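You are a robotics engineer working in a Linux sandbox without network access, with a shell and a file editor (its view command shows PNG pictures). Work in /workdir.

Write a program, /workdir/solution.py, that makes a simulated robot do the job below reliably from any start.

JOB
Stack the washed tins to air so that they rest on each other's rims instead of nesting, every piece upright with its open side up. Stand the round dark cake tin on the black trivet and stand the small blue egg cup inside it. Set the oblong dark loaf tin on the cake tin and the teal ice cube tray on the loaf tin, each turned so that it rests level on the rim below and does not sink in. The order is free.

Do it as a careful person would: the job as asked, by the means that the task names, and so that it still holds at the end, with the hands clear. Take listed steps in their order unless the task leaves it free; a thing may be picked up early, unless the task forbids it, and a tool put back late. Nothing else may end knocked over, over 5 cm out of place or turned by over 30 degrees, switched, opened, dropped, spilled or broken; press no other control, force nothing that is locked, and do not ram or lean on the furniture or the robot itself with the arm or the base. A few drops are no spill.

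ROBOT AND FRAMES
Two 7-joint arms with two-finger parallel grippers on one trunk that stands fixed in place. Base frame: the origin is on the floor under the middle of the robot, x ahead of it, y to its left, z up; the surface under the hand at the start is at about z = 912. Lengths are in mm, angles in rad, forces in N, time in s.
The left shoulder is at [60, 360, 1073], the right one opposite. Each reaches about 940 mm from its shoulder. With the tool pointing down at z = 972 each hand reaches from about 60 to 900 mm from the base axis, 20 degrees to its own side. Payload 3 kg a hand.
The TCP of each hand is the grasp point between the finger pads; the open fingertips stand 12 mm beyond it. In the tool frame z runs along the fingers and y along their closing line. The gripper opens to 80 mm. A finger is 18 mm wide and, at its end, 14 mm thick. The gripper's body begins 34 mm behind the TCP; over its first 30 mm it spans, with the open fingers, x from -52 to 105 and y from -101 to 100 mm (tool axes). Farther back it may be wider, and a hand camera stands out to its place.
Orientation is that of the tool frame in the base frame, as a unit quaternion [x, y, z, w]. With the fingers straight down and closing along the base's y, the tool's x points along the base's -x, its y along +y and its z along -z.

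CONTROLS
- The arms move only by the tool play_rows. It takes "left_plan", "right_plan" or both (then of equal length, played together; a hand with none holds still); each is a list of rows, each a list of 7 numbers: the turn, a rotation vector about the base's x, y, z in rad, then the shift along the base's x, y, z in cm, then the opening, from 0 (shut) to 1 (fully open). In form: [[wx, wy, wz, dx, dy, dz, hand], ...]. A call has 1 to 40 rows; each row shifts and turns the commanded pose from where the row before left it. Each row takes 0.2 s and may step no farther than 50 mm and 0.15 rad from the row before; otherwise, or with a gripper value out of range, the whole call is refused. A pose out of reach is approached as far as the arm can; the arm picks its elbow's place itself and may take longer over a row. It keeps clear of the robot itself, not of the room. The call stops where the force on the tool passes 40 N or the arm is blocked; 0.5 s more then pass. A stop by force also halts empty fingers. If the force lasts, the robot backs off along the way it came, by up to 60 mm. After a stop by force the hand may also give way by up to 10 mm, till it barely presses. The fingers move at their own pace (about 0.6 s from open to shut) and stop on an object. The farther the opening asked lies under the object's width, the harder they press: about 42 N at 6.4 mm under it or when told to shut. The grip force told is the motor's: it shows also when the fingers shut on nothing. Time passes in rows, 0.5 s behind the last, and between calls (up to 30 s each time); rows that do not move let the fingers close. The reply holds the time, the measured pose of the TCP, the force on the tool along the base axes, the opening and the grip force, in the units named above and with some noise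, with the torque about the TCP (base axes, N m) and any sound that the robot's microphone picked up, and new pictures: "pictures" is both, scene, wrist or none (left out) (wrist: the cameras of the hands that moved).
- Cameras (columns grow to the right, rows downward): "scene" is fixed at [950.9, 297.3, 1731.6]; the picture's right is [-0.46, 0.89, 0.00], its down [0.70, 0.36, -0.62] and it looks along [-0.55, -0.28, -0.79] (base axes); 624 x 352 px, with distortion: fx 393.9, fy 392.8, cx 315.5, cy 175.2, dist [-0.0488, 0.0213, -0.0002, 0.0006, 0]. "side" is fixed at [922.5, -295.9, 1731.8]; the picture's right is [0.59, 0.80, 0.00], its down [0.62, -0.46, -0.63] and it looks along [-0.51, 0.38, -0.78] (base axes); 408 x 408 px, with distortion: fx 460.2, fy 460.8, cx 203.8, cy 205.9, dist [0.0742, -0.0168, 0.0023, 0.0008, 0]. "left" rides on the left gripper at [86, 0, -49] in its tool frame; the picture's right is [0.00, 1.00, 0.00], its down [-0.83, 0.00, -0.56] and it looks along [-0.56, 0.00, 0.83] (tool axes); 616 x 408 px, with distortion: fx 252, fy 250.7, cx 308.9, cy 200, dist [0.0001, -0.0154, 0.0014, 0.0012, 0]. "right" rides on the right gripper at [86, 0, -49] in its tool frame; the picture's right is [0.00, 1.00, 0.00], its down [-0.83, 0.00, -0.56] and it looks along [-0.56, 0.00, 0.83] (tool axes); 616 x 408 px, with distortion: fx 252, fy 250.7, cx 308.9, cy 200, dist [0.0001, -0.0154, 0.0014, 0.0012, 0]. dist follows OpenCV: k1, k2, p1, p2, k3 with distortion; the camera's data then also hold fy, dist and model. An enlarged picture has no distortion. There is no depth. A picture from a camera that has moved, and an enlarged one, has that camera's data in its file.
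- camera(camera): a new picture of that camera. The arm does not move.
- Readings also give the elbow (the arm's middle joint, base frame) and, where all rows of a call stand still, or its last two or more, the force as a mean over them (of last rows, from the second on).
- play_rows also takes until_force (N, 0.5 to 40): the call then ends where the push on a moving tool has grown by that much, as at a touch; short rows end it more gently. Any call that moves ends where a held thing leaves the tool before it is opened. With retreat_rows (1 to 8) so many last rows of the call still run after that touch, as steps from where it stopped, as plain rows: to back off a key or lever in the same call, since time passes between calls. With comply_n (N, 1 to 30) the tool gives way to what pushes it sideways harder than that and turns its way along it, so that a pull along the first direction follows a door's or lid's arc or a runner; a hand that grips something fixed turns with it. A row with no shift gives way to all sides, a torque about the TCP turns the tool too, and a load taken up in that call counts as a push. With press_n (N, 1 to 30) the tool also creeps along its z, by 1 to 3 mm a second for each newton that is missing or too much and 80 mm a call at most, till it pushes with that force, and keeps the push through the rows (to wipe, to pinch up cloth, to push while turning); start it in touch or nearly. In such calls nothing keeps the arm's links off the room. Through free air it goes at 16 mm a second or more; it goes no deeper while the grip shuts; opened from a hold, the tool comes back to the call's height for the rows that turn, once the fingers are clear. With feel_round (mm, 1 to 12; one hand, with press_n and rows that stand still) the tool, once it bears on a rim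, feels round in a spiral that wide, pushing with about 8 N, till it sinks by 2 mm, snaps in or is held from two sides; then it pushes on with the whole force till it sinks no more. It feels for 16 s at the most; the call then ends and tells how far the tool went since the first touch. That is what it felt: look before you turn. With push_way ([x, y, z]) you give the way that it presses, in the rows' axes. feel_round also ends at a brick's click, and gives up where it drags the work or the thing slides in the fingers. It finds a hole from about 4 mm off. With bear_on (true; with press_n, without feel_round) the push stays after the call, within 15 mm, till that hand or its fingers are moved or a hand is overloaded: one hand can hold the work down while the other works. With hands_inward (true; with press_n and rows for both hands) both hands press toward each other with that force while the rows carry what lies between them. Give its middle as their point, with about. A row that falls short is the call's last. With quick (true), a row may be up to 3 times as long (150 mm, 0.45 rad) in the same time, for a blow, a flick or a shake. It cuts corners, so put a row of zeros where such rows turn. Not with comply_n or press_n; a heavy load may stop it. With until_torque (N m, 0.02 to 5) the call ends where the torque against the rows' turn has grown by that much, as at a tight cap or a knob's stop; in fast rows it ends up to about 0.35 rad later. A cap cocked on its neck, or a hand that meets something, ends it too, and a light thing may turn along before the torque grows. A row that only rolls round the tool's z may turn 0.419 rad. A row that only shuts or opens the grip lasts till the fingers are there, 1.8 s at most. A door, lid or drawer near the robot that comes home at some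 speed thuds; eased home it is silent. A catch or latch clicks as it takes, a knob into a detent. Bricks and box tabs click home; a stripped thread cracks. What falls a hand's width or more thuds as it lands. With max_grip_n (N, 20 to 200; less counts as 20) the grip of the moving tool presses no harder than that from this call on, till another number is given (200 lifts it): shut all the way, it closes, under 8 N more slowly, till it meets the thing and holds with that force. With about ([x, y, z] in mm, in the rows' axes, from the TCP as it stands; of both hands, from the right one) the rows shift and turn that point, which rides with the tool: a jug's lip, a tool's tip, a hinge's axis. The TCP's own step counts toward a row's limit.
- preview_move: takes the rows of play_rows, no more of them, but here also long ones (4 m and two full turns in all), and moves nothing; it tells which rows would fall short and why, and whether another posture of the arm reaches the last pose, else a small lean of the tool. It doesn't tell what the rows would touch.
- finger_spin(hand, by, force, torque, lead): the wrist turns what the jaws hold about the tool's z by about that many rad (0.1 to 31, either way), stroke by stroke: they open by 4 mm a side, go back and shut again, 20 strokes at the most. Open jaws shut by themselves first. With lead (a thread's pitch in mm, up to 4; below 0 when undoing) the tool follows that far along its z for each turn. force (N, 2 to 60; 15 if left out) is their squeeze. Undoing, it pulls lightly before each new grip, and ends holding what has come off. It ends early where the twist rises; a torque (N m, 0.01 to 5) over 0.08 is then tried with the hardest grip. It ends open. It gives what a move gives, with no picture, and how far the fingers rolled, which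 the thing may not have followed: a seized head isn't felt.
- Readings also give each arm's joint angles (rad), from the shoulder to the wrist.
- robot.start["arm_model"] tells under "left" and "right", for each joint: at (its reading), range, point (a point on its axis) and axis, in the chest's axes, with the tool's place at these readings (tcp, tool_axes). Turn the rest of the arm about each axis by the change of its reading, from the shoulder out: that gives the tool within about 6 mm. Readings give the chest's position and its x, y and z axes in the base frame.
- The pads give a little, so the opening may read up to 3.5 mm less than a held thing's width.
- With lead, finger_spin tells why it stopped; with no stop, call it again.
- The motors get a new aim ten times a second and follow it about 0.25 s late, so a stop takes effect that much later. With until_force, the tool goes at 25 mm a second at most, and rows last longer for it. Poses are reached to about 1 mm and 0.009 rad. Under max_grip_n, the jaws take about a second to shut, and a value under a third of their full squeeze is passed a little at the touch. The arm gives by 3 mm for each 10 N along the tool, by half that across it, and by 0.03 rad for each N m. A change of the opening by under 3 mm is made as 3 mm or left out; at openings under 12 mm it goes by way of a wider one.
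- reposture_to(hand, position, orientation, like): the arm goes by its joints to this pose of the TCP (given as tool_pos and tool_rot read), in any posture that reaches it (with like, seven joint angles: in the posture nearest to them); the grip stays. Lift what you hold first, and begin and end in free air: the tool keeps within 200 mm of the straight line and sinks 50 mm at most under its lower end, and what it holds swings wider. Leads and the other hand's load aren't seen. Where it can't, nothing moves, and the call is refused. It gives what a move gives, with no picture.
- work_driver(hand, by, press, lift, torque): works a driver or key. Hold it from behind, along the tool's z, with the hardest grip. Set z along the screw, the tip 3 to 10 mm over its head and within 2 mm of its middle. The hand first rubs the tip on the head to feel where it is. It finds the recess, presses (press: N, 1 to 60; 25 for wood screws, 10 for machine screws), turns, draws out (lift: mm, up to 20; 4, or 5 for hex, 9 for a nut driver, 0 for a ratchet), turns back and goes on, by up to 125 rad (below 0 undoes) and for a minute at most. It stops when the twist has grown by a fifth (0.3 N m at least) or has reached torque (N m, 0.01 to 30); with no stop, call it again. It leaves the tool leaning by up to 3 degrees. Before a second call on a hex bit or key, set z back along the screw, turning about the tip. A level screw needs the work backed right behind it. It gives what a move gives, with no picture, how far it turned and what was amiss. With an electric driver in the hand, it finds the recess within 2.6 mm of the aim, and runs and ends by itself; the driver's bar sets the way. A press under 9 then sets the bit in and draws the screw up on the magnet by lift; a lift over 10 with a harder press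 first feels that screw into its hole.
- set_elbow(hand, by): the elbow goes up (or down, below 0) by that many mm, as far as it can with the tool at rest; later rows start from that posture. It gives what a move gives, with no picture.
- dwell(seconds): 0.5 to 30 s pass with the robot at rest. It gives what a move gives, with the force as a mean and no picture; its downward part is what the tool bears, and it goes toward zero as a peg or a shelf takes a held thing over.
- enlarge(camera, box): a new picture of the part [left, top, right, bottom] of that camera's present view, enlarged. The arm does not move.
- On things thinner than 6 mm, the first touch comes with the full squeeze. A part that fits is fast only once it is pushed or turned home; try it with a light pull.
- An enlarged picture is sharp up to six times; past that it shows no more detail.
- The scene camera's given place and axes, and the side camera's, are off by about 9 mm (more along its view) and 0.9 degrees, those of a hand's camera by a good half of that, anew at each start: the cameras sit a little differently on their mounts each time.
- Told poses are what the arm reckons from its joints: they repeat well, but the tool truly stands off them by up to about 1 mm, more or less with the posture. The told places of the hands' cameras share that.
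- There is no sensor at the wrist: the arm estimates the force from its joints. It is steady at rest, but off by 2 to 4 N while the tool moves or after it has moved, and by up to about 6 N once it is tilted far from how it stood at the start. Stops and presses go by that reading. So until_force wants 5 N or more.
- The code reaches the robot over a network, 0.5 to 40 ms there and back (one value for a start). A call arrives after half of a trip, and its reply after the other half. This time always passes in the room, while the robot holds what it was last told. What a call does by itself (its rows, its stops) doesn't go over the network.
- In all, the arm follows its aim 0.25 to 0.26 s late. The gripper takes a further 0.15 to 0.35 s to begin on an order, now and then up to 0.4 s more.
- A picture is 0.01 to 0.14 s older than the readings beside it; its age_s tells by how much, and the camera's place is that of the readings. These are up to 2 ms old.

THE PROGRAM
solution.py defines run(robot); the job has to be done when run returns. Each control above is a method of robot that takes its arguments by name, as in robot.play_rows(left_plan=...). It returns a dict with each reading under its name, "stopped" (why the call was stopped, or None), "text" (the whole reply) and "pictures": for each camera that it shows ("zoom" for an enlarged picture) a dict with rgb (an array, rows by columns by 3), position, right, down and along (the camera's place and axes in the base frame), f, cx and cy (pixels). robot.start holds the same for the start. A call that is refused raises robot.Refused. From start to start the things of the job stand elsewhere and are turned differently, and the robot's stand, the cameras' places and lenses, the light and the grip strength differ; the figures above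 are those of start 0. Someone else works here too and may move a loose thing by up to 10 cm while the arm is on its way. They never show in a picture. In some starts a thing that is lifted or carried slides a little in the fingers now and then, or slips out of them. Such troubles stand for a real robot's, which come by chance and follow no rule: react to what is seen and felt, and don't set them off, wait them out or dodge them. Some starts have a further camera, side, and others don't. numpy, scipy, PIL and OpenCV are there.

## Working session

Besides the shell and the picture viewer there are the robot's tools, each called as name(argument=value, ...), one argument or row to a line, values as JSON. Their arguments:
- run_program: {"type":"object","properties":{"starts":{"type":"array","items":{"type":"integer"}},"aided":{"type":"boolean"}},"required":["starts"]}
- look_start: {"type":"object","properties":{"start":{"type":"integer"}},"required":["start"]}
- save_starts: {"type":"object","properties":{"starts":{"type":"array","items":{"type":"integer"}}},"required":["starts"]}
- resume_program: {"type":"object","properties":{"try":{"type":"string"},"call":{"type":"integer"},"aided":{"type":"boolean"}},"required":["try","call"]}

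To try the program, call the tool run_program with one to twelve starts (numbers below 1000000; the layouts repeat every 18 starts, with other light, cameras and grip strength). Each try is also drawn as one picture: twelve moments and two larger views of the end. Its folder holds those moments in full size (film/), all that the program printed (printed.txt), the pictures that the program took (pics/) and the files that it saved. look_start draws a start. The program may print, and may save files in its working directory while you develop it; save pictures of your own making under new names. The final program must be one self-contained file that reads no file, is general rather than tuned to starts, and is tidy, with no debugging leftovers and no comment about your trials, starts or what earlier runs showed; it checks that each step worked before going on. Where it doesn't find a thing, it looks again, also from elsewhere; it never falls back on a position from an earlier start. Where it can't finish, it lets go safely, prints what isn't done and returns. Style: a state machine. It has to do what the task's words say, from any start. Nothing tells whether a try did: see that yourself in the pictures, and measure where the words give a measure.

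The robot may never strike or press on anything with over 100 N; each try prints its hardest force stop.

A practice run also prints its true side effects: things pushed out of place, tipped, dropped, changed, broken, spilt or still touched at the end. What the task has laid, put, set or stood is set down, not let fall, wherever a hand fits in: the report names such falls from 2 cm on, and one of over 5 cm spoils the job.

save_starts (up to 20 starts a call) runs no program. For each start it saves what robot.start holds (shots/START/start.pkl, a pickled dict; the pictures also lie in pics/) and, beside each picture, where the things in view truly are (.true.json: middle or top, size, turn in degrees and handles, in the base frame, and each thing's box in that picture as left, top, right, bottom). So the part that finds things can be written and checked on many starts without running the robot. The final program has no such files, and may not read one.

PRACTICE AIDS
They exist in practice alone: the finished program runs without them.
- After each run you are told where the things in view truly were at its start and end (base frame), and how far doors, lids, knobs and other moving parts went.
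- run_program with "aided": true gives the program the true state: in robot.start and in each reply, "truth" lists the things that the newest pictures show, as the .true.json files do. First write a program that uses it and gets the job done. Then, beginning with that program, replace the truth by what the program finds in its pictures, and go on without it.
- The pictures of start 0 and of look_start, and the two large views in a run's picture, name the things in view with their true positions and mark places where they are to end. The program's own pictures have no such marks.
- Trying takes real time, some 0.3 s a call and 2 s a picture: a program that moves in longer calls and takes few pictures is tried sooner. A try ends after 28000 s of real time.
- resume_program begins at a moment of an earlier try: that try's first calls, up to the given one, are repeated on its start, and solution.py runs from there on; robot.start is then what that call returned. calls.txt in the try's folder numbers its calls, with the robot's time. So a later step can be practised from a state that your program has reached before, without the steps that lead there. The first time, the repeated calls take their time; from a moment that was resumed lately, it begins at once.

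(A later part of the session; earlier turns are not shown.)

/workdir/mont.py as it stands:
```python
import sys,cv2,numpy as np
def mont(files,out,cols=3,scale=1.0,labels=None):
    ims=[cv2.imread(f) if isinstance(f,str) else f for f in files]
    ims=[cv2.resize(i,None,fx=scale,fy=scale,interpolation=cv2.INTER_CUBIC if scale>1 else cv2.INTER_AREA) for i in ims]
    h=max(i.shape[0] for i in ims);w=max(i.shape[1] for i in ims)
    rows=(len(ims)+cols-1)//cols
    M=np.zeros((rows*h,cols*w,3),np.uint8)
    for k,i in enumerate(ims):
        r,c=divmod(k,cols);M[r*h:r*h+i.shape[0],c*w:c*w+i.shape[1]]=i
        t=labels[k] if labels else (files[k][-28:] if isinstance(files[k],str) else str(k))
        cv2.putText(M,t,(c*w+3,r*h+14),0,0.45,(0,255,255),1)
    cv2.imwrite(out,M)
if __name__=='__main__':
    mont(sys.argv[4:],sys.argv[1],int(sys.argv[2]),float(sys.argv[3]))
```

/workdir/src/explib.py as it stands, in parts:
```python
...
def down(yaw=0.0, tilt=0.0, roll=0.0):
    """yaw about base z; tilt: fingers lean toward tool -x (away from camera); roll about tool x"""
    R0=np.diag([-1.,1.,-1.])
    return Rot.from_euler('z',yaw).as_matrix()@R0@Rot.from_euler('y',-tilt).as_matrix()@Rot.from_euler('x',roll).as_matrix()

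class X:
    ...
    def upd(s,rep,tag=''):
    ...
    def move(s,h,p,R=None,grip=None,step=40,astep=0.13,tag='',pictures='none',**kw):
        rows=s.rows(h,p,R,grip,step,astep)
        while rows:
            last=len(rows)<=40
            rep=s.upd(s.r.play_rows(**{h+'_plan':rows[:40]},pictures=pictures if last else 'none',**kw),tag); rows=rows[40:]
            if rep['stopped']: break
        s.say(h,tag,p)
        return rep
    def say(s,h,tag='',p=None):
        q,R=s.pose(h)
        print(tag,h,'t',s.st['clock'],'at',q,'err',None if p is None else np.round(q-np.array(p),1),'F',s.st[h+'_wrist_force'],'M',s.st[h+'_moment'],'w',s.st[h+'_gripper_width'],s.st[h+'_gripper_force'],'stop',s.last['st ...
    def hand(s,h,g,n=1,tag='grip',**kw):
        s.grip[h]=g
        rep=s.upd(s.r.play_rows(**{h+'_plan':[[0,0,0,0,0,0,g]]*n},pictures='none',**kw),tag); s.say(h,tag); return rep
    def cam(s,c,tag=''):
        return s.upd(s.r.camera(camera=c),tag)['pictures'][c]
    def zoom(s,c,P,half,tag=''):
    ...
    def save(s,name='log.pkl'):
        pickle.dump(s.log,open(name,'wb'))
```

View /workdir/v/a.png

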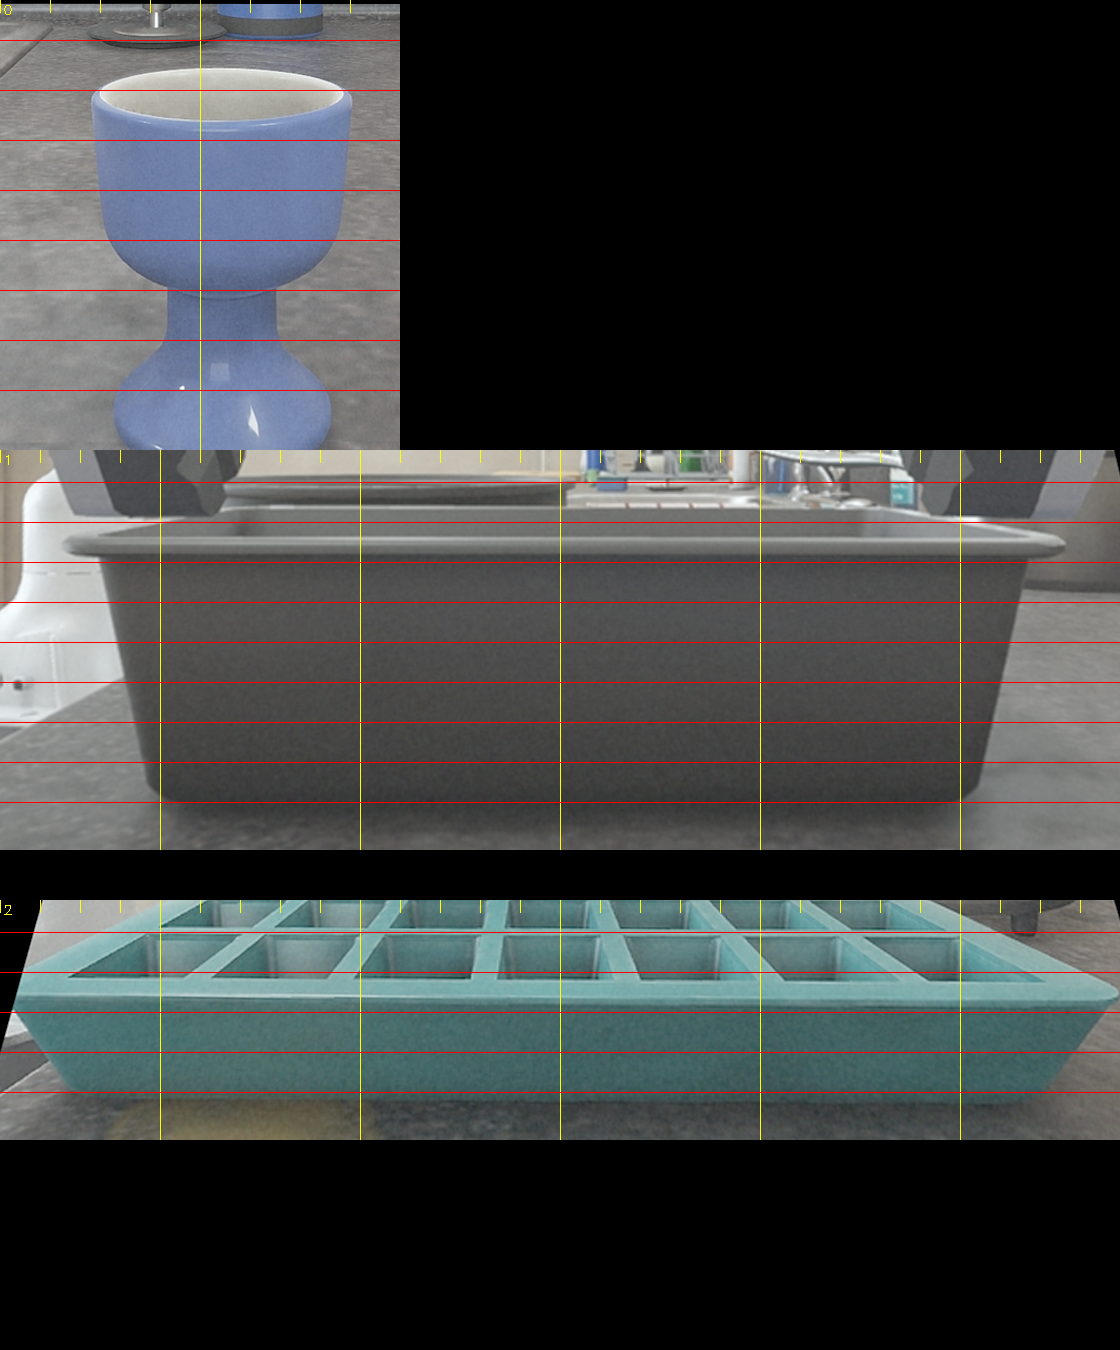

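```bash
cd /workdir; cat > src/e2.py <<'E'
def tr(x,n):
    t=x.truth[n]; print('   TRUE',n,t['centre'],t['yaw'],t['tilt'],t['foot_top_z'])
def run(robot):
    x=X(robot)
    T={k:np.array(v['centre']) for k,v in x.truth.items()}
    c=T['cake tin']; tv=T['trivet']
    g=c+[-99,0,0]; g[2]=987-22
    x.move('right',[350,-150,1150],down(1.57,0.0),tag='obs')
    x.move('right',[350,-110,1040],down(1.57,0.5),tag='obs')
    R=down(-np.pi/2)
    x.move('left',[g[0],g[1],1080],R,grip=0.5,tag='over')
    x.move('left',[g[0],g[1],1020],R,tag='over')
    x.zoom('right',[g[0],g[1],1010],90,'fingers')
    x.move('left',g,R,step=15,tag='down')
    x.hand('left',0.0,2)
    x.zoom('right',g,90,'grasp'); tr(x,'cake tin')
    x.move('left',g+[0,0,40],R,step=10,tag='lift')
    x.upd(robot.dwell(seconds=1)); x.say('left')
    x.zoom('right',g+[0,0,30],120,'lifted'); tr(x,'cake tin'); x.cam('left','held')
    x.move('right',[350,-150,1150],down(1.57,0.0),tag='obs')
    x.move('right',[450,-315,1150],down(0,0.0),tag='obs')
    p=np.array([tv[0]-99,tv[1],g[2]+18])
    x.move('left',p+[0,0,22],R,step=20,tag='carry',pictures='both'); tr(x,'cake tin')
    x.move('left',p+[0,0,-6],R,step=3,tag='set',until_force=6,pictures='both'); tr(x,'cake tin')
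    x.hand('left',0.4,2)
    x.move('left',p+[0,0,100],R,step=20,tag='up',pictures='both'); tr(x,'cake tin')
    x.move('left',[450,400,1150],down(0),tag='park')
    e=T['egg cup']; g=np.array([e[0],e[1],974-12]); R=down(0.4)
    x.move('right',g+[0,0,60],R,tag='over')
    x.move('right',g,R,step=15,tag='down')
    x.hand('right',0.0,2)
    x.move('right',g+[0,0,110],R,step=20,tag='lift',pictures='both'); tr(x,'egg cup')
    p=np.array([tv[0]-25,tv[1]-20,g[2]+21])
    x.move('right',[p[0],p[1],g[2]+110],R,step=30,tag='carry',pictures='both'); tr(x,'egg cup')
    x.move('right',p+[0,0,12],R,step=20,tag='down')
    x.move('right',p+[0,0,-6],R,step=3,tag='set',until_force=6,pictures='both'); tr(x,'egg cup')
    x.hand('right',0.9,2)
    x.move('right',p+[0,0,90],R,step=20,tag='up',pictures='both'); tr(x,'egg cup')
    x.move('right',[450,-200,1150],down(0),tag='park')
    # loaf
    l=T['loaf tin']; R=down(0,0,-0.18); print('tool z',R[:,2])
    if R[1,2]>0: R=down(0,0,0.18)
    g=np.array([l[0],l[1]+57-22*0.185,982-22])
    x.move('left',g-R[:,2]*70,R,grip=0.5,tag='over')
    x.move('left',g,R,step=15,tag='down')
    x.hand('left',0.0,2); x.cam('left','loafgrasp'); tr(x,'loaf tin')
    x.move('left',g+[0,0,115],R,step=15,tag='lift',pictures='both'); tr(x,'loaf tin')
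    x.upd(robot.dwell(seconds=1)); x.say('left')
    x.zoom('scene',g+[0,-50,100],200,'loafheld')
    Q=Rot.from_euler('z',1.2).as_matrix()
    p=np.array([tv[0],tv[1],0])+Q@(g-[l[0],l[1],0])+[0,0,93]; R=Q@R
    x.move('left',p+[0,0,22],R,step=20,astep=0.08,tag='carry',pictures='both'); tr(x,'loaf tin')
    x.move('left',p+[0,0,-6],R,step=3,tag='set',until_force=6,pictures='both'); tr(x,'loaf tin')
    x.hand('left',0.4,2)
    x.move('left',p-R[:,2]*80,R,step=20,tag='up',pictures='both'); tr(x,'loaf tin'); tr(x,'cake tin')
    x.move('right',[400,-450,1200],down(0),tag='park')
    # tray
    t=T['ice cube tray']; a=np.radians(2); R=down(a); g=np.array([t[0],t[1],944-6])
    x.move('left',[500,100,1200],down(0),tag='via')
    x.move('left',g+[0,0,60],R,grip=0.33,tag='over',pictures='wrist')
    x.move('left',g,R,step=5,tag='down',until_force=8,pictures='wrist')
    x.hand('left',0.0,2); x.cam('left','traygrasp'); tr(x,'ice cube tray')
    x.move('left',g+[0,0,185],R,step=15,tag='lift',pictures='both'); tr(x,'ice cube tray')
    x.upd(robot.dwell(seconds=1)); x.say('left')
    R=down(1.2-np.pi/2); p=np.array([tv[0],tv[1],g[2]+163])
    x.move('left',p+[0,0,22],R,step=20,astep=0.08,tag='carry',pictures='both'); tr(x,'ice cube tray')
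    x.move('left',p+[0,0,-6],R,step=3,tag='set',until_force=6,pictures='both'); tr(x,'ice cube tray')
    x.hand('left',0.3,2)
    x.move('left',p+[0,0,50],R,step=10,tag='up',pictures='both')
    x.move('left',[450,400,1250],down(0),tag='park',pictures='both')
    for n in ['cake tin','loaf tin','ice cube tray','egg cup','trivet']: tr(x,n)
    x.save()
E
cat src/explib.py src/e2.py > solution.py
```

```text
(no output)
```

run_program(
  starts=[0],
  aided=true,
)

```text
start 0: the program ran to its end; ended at 95 s after 56 calls; force stops 0; side effects: none; picture: runs/003_start0/film.png
truly, at the start (base frame, mm): cake tin middle [455.0, 100.0, 949.0], turned -91.0 degrees; trivet middle [690.0, 100.0, 921.0], turned -90.0 degrees; egg cup middle [514.0, -315.0, 943.0], turned -93.0 degrees; loaf tin middle [550.0, 320.0, 947.0], turned 0.0 degrees; ice cube tray middle [513.0, -97.0, 928.0], turned -178.0 degrees; tea towel middle [568.0, 600.0, 915.0], its own corners [[443.0, 442.0, 913.0], [448.0, 443.0, 915.0], [447.0, 450.0, 916.0], [448.0, 454.0, 918.0]], 26% lying open; saucepan lid middle [903.0, -66.0, 1027.0], turned -130.0 degrees; saucepan middle [850.0, -130.0, 961.0], turned -130.0 degrees
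truly, at the end (base frame, mm): cake tin middle [688.0, 102.0, 967.0], turned -90.0 degrees; trivet middle [690.0, 100.0, 921.0], turned -90.0 degrees; egg cup middle [665.0, 80.0, 965.0], turned -93.0 degrees; loaf tin middle [692.0, 100.0, 1040.0], turned 69.0 degrees; ice cube tray middle [688.0, 102.0, 1091.0], turned 159.0 degrees; tea towel middle [568.0, 600.0, 915.0], its own corners [[443.0, 442.0, 913.0], [448.0, 443.0, 915.0], [447.0, 450.0, 916.0], [448.0, 454.0, 918.0]], 26% lying open
truly, parts that move: top left unit drawer slides from 0 (shut) to 600 (open) mm: 0 at the start, 0 to 0 on the way, 0 at the end; dial turns from 0 (shut) to 355 (open) degrees: 0 at the start, 0 to 0 on the way, 0 at the end
0.14, 0.26, -0.14] w 31.8 0.1 stop None
up left t 67.5 at [ 626.6  123.7 1131.4] err [-0.7 -0.7 -0.3] F [2.3, 0.5, -1.9] M [0.03, 0.24, -0.14] w 31.8 0.1 stop None
   TRUE loaf tin [692.0, 100.0, 1040.0] 69.0 0 [1005.0, 1075.0]
   TRUE cake tin [688.0, 102.0, 967.0] -90.0 0 [930.0, 1005.0]
park right t 69.5 at [ 399.4 -450.7 1200. ] err [-0.6 -0.7  0. ] F [0.3, 2.6, 0.9] M [-0.32, 0.0, -0.06] w 72.2 0.0 stop None
via left t 72.1 at [ 499.3   99.9 1200.5] err [-0.7 -0.1  0.5] F [3.2, -0.4, 1.2] M [-0.11, 0.44, -0.11] w 31.8 0.0 stop None
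over left t 74.3 at [513.5 -96.8 997.9] err [ 0.5  0.2 -0.1] F [1.0, 0.8, 0.4] M [-0.09, 0.23, -0.12] w 27.0 0.0 stop None
down left t 77.2 at [513.7 -97.3 937.7] err [ 0.7 -0.3 -0.3] F [0.9, -0.4, 1.8] M [0.03, 0.08, -0.1] w 27.0 0.2 stop None
grip left t 78.6 at [513.8 -97.2 937.8] err None F [1.0, -0.3, 1.8] M [0.01, 0.05, -0.09] w 4.8 42.0 stop None
   TRUE ice cube tray [513.0, -97.0, 928.0] -178.0 0 [912.0, 944.0]
lift left t 81.7 at [ 512.3  -96.5 1122.4] err [-0.7  0.5 -0.6] F [1.3, -1.8, -1.4] M [0.16, 0.22, -0.09] w 4.8 42.5 stop None
   TRUE ice cube tray [511.0, -96.0, 1113.0] -178.0 1 [1095.0, 1130.0]
 left t 83.3 at [ 512.3  -96.5 1122.9] err None F [0.9, -1.8, -1.1] M [0.25, 0.15, -0.16] w 4.8 42.0 stop None
carry left t 86.6 at [ 690.    99.2 1122.4] err [ 0.  -0.8 -0.6] F [0.8, -0.5, 0.0] M [0.02, 0.22, -0.07] w 4.8 41.9 stop None
   TRUE ice cube tray [689.0, 100.0, 1113.0] 159.0 0 [1095.0, 1130.0]
set left t 89.1 at [ 689.4  100.2 1101. ] err [-0.6  0.2  6. ] F [2.1, 0.5, 2.8] M [0.03, 0.4, 0.0] w 4.8 42.1 stop stopped in row 10 (left hand): the force on the tool changed by as much as was asked; the commanded pose now lies on the row's line, as far along as the tool got
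   TRUE ice cube tray [688.0, 102.0, 1091.0] 159.0 0 [1075.0, 1108.0]
grip left t 90.5 at [ 689.4  100.2 1101. ] err None F [2.0, 0.8, 2.6] M [-0.03, 0.36, 0.0] w 23.7 0.1 stop None
up left t 92.2 at [ 690.7  100.4 1150.7] err [ 0.7  0.4 -0.3] F [1.5, 0.9, -1.1] M [-0.13, 0.27, -0.28] w 23.7 0.1 stop None
park left t 94.7 at [ 448.9  400.  1249.3] err [-1.1  0.  -0.7] F [2.9, -0.3, 1.5] M [0.07, 0.24, 0.02] w 23.7 0.0 stop None
   TRUE cake tin [688.0, 102.0, 967.0] -90.0 0 [930.0, 1005.0]
   TRUE loaf tin [692.0, 100.0, 1040.0] 69.0 0 [1005.0, 1075.0]
   TRUE ice cube tray [688.0, 102.0, 1091.0] 159.0 0 [1075.0, 1107.0]
   TRUE egg cup [665.0, 80.0, 965.0] -93.0 0 [934.0, 996.0]
   TRUE trivet [690.0, 100.0, 921.0] -90.0 0 [912.0, 930.0]
```

```bash
cd /workdir; head -42 runs/003_start0/printed.txt | cut -c1-190; ls runs/003_start0/pics | grep png | tr '\n' ' '; cd runs/003_start0/pics; python3 ../../../mont.py ../../../v/a.png 3 1 $(ls *zoom*.png) $(ls *_left.png | sed -n '2p;5,6p;10,11p') $(ls *right.png | sed -n '7p;9p') $(ls *scene.png | tail -1)
```

```text
obs right t 3.2 at [ 349.6 -150.2 1150.4] err [-0.4 -0.2  0.4] F [1.2, 0.7, 1.1] M [0.06, 0.14, 0.02] w 79.9 0.1 stop None
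obs right t 4.5 at [ 350.4 -110.5 1039.9] err [ 0.4 -0.5 -0.1] F [1.7, 1.0, 0.5] M [-0.13, 0.31, 0.03] w 79.9 0.1 stop None
over left t 7.6 at [ 355.6  100.4 1079.6] err [-0.4  0.4 -0.4] F [2.5, -0.3, -0.4] M [0.14, 0.29, -0.08] w 40.0 0.0 stop None
over left t 8.6 at [ 355.9  100.1 1019.8] err [-0.1  0.1 -0.2] F [1.1, 0.7, 1.9] M [0.03, 0.1, 0.03] w 40.0 0.1 stop None
down left t 9.9 at [355.7 100.2 965.7] err [-0.3  0.2  0.7] F [1.8, 1.3, 2.5] M [-0.21, 0.27, -0.21] w 40.0 0.1 stop None
grip left t 11.3 at [356.  100.  965.8] err None F [2.4, 1.8, 2.4] M [-0.57, 0.42, -0.24] w 3.0 41.7 stop None
   TRUE cake tin [453.0, 102.0, 949.0] -90.0 0 [912.0, 987.0]
lift left t 12.7 at [ 356.1  100.  1005. ] err [0.1 0.  0. ] F [1.8, -0.1, -4.9] M [-0.04, 0.64, -0.11] w 3.0 41.9 stop None
 left t 14.2 at [ 355.7  100.1 1004.5] err None F [1.9, -0.1, -4.4] M [-0.04, 0.62, -0.06] w 3.0 42.0 stop None
   TRUE cake tin [453.0, 102.0, 988.0] -90.0 0 [950.0, 1026.0]
obs right t 15.6 at [ 350.4 -151.1 1149.7] err [ 0.4 -1.1 -0.3] F [1.5, 0.7, 0.5] M [-0.08, 0.21, -0.02] w 79.9 0.1 stop None
obs right t 18.7 at [ 450.2 -314.4 1150.4] err [0.2 0.6 0.4] F [0.1, 1.0, 0.0] M [-0.1, 0.04, -0.08] w 79.9 0.0 stop None
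carry left t 21.7 at [ 590.8  100.6 1005.3] err [-0.2  0.6  0.3] F [1.8, -0.3, -1.9] M [-0.08, 0.55, -0.06] w 3.0 41.9 stop None
   TRUE cake tin [688.0, 103.0, 989.0] -90.0 0 [950.0, 1028.0]
set left t 24.3 at [590.9  99.2 983.6] err [-0.1 -0.8  6.6] F [3.1, 0.0, -0.6] M [-0.1, 0.59, -0.05] w 3.0 42.0 stop stopped in row 10 (left hand): the force on the tool changed by as much a
   TRUE cake tin [688.0, 102.0, 968.0] -90.0 0 [930.0, 1006.0]
grip left t 25.7 at [590.8  99.5 983.3] err None F [2.1, -1.4, -0.4] M [0.13, 0.11, -0.07] w 31.8 0.1 stop None
up left t 27.2 at [ 591.1   99.7 1083.5] err [ 0.1 -0.3  0.5] F [3.2, 0.5, 0.7] M [-0.06, 0.41, -0.2] w 31.8 0.0 stop None
   TRUE cake tin [688.0, 102.0, 967.0] -90.0 0 [930.0, 1005.0]
park left t 30.3 at [ 449.   400.2 1149.4] err [-1.   0.2 -0.6] F [2.1, -2.8, 1.0] M [0.35, 0.24, -0.15] w 31.8 0.1 stop None
over right t 31.7 at [ 513.3 -314.7 1022.7] err [-0.7  0.3  0.7] F [-0.5, 0.4, 0.8] M [0.0, -0.07, -0.02] w 79.9 0.1 stop None
down right t 33.2 at [ 514.3 -315.8  961.5] err [ 0.3 -0.8 -0.5] F [0.4, 0.5, 1.9] M [-0.04, 0.1, 0.01] w 79.9 0.1 stop None
grip right t 35.2 at [ 514.3 -315.9  961.7] err None F [0.5, 0.6, 1.7] M [-0.06, 0.14, -0.03] w 48.1 42.4 stop None
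lift right t 36.9 at [ 514.4 -314.7 1071.5] err [ 0.4  0.3 -0.5] F [0.6, 0.2, -1.9] M [0.05, 0.12, -0.02] w 48.1 42.3 stop None
   TRUE egg cup [514.0, -315.0, 1053.0] -93.0 0 [1022.0, 1084.0]
carry right t 40.6 at [ 663.8   80.  1071.7] err [-1.2  0.  -0.3] F [0.1, 0.1, -0.7] M [0.03, -0.05, 0.05] w 48.1 41.7 stop None
   TRUE egg cup [664.0, 80.0, 1053.0] -93.0 0 [1022.0, 1084.0]
down right t 42.0 at [665.5  79.6 995.4] err [ 0.5 -0.4  0.4] F [-0.3, -0.1, 0.6] M [0.03, -0.11, -0.03] w 48.1 42.1 stop None
set right t 44.0 at [665.2  79.9 983.7] err [ 0.2 -0.1  6.7] F [1.4, 0.8, 2.4] M [-0.06, 0.19, 0.0] w 48.1 41.9 stop stopped in row 7 (right hand): the force on the tool changed by as much a
   TRUE egg cup [665.0, 80.0, 965.0] -93.0 0 [934.0, 996.0]
grip right t 45.3 at [665.2  79.9 983.7] err None F [1.2, 0.7, 1.9] M [-0.11, 0.2, -0.01] w 72.2 0.0 stop None
up right t 46.9 at [ 665.2   80.3 1072.2] err [ 0.2  0.3 -0.8] F [0.0, 0.4, -0.2] M [-0.04, 0.01, -0.04] w 72.2 0.1 stop None
   TRUE egg cup [665.0, 80.0, 965.0] -93.0 0 [934.0, 996.0]
park right t 50.2 at [ 451.  -199.3 1151.1] err [1.  0.7 1.1] F [0.9, 0.5, 0.3] M [0.01, 0.2, 0.01] w 72.2 0.1 stop None
tool z [ 0.          0.17902957 -0.98384369]
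over left t 51.5 at [ 549.2  386.1 1029.8] err [-0.8  0.6  0.9] F [0.6, 1.5, 0.8] M [-0.17, 0.17, -0.05] w 40.0 0.1 stop None
down left t 53.0 at [550.6 372.3 958.6] err [ 0.6 -0.6 -1.4] F [2.6, 0.1, 0.8] M [-0.01, 0.4, -0.04] w 40.0 0.1 stop None
grip left t 54.4 at [550.6 372.  958.7] err None F [2.6, -0.1, 1.0] M [0.16, 0.24, -0.02] w 3.0 42.3 stop None
   TRUE loaf tin [550.0, 319.0, 948.0] 0.0 2 [911.0, 985.0]
lift left t 56.6 at [ 549.8  373.1 1075.4] err [-0.2  0.2  0.4] F [0.4, 0.2, -4.3] M [0.11, 0.03, 0.02] w 3.0 41.7 stop None
   TRUE loaf tin [549.0, 320.0, 1066.0] 0.0 2 [1028.0, 1103.0]
 left t 58.2 at [ 550.1  373.  1075.2] err None F [0.5, 0.5, -4.3] M [0.15, -0.02, 0.02] w 3.0 41.8 stop None
000_left.png 000_right.png 000_scene.png 000_side.png 006_right.png 007_zoom.png 010_right.png 011_zoom.png 015_right.png 016_zoom.png 017_left.png 021_left.png 021_scene.png 022_left.png 022_scene.png 024_left.png 024_scene.png 030_right.png 030_scene.png 031_right.png 031_scene.png 033_right.png 033_scene.png 035_right.png 035_scene.png 041_left.png 042_left.png 042_scene.png 044_zoom.png 045_left.png 045_scene.png 046_left.png 046_scene.png 048_left.png 048_scene.png 051_left.png 053_left.png 055_left.png 056_left.png 056_scene.png 058_left.png 058_scene.png 059_left.png 059_scene.png 061_left.png 061_scene.png 062_left.png 062_scene.png 
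```

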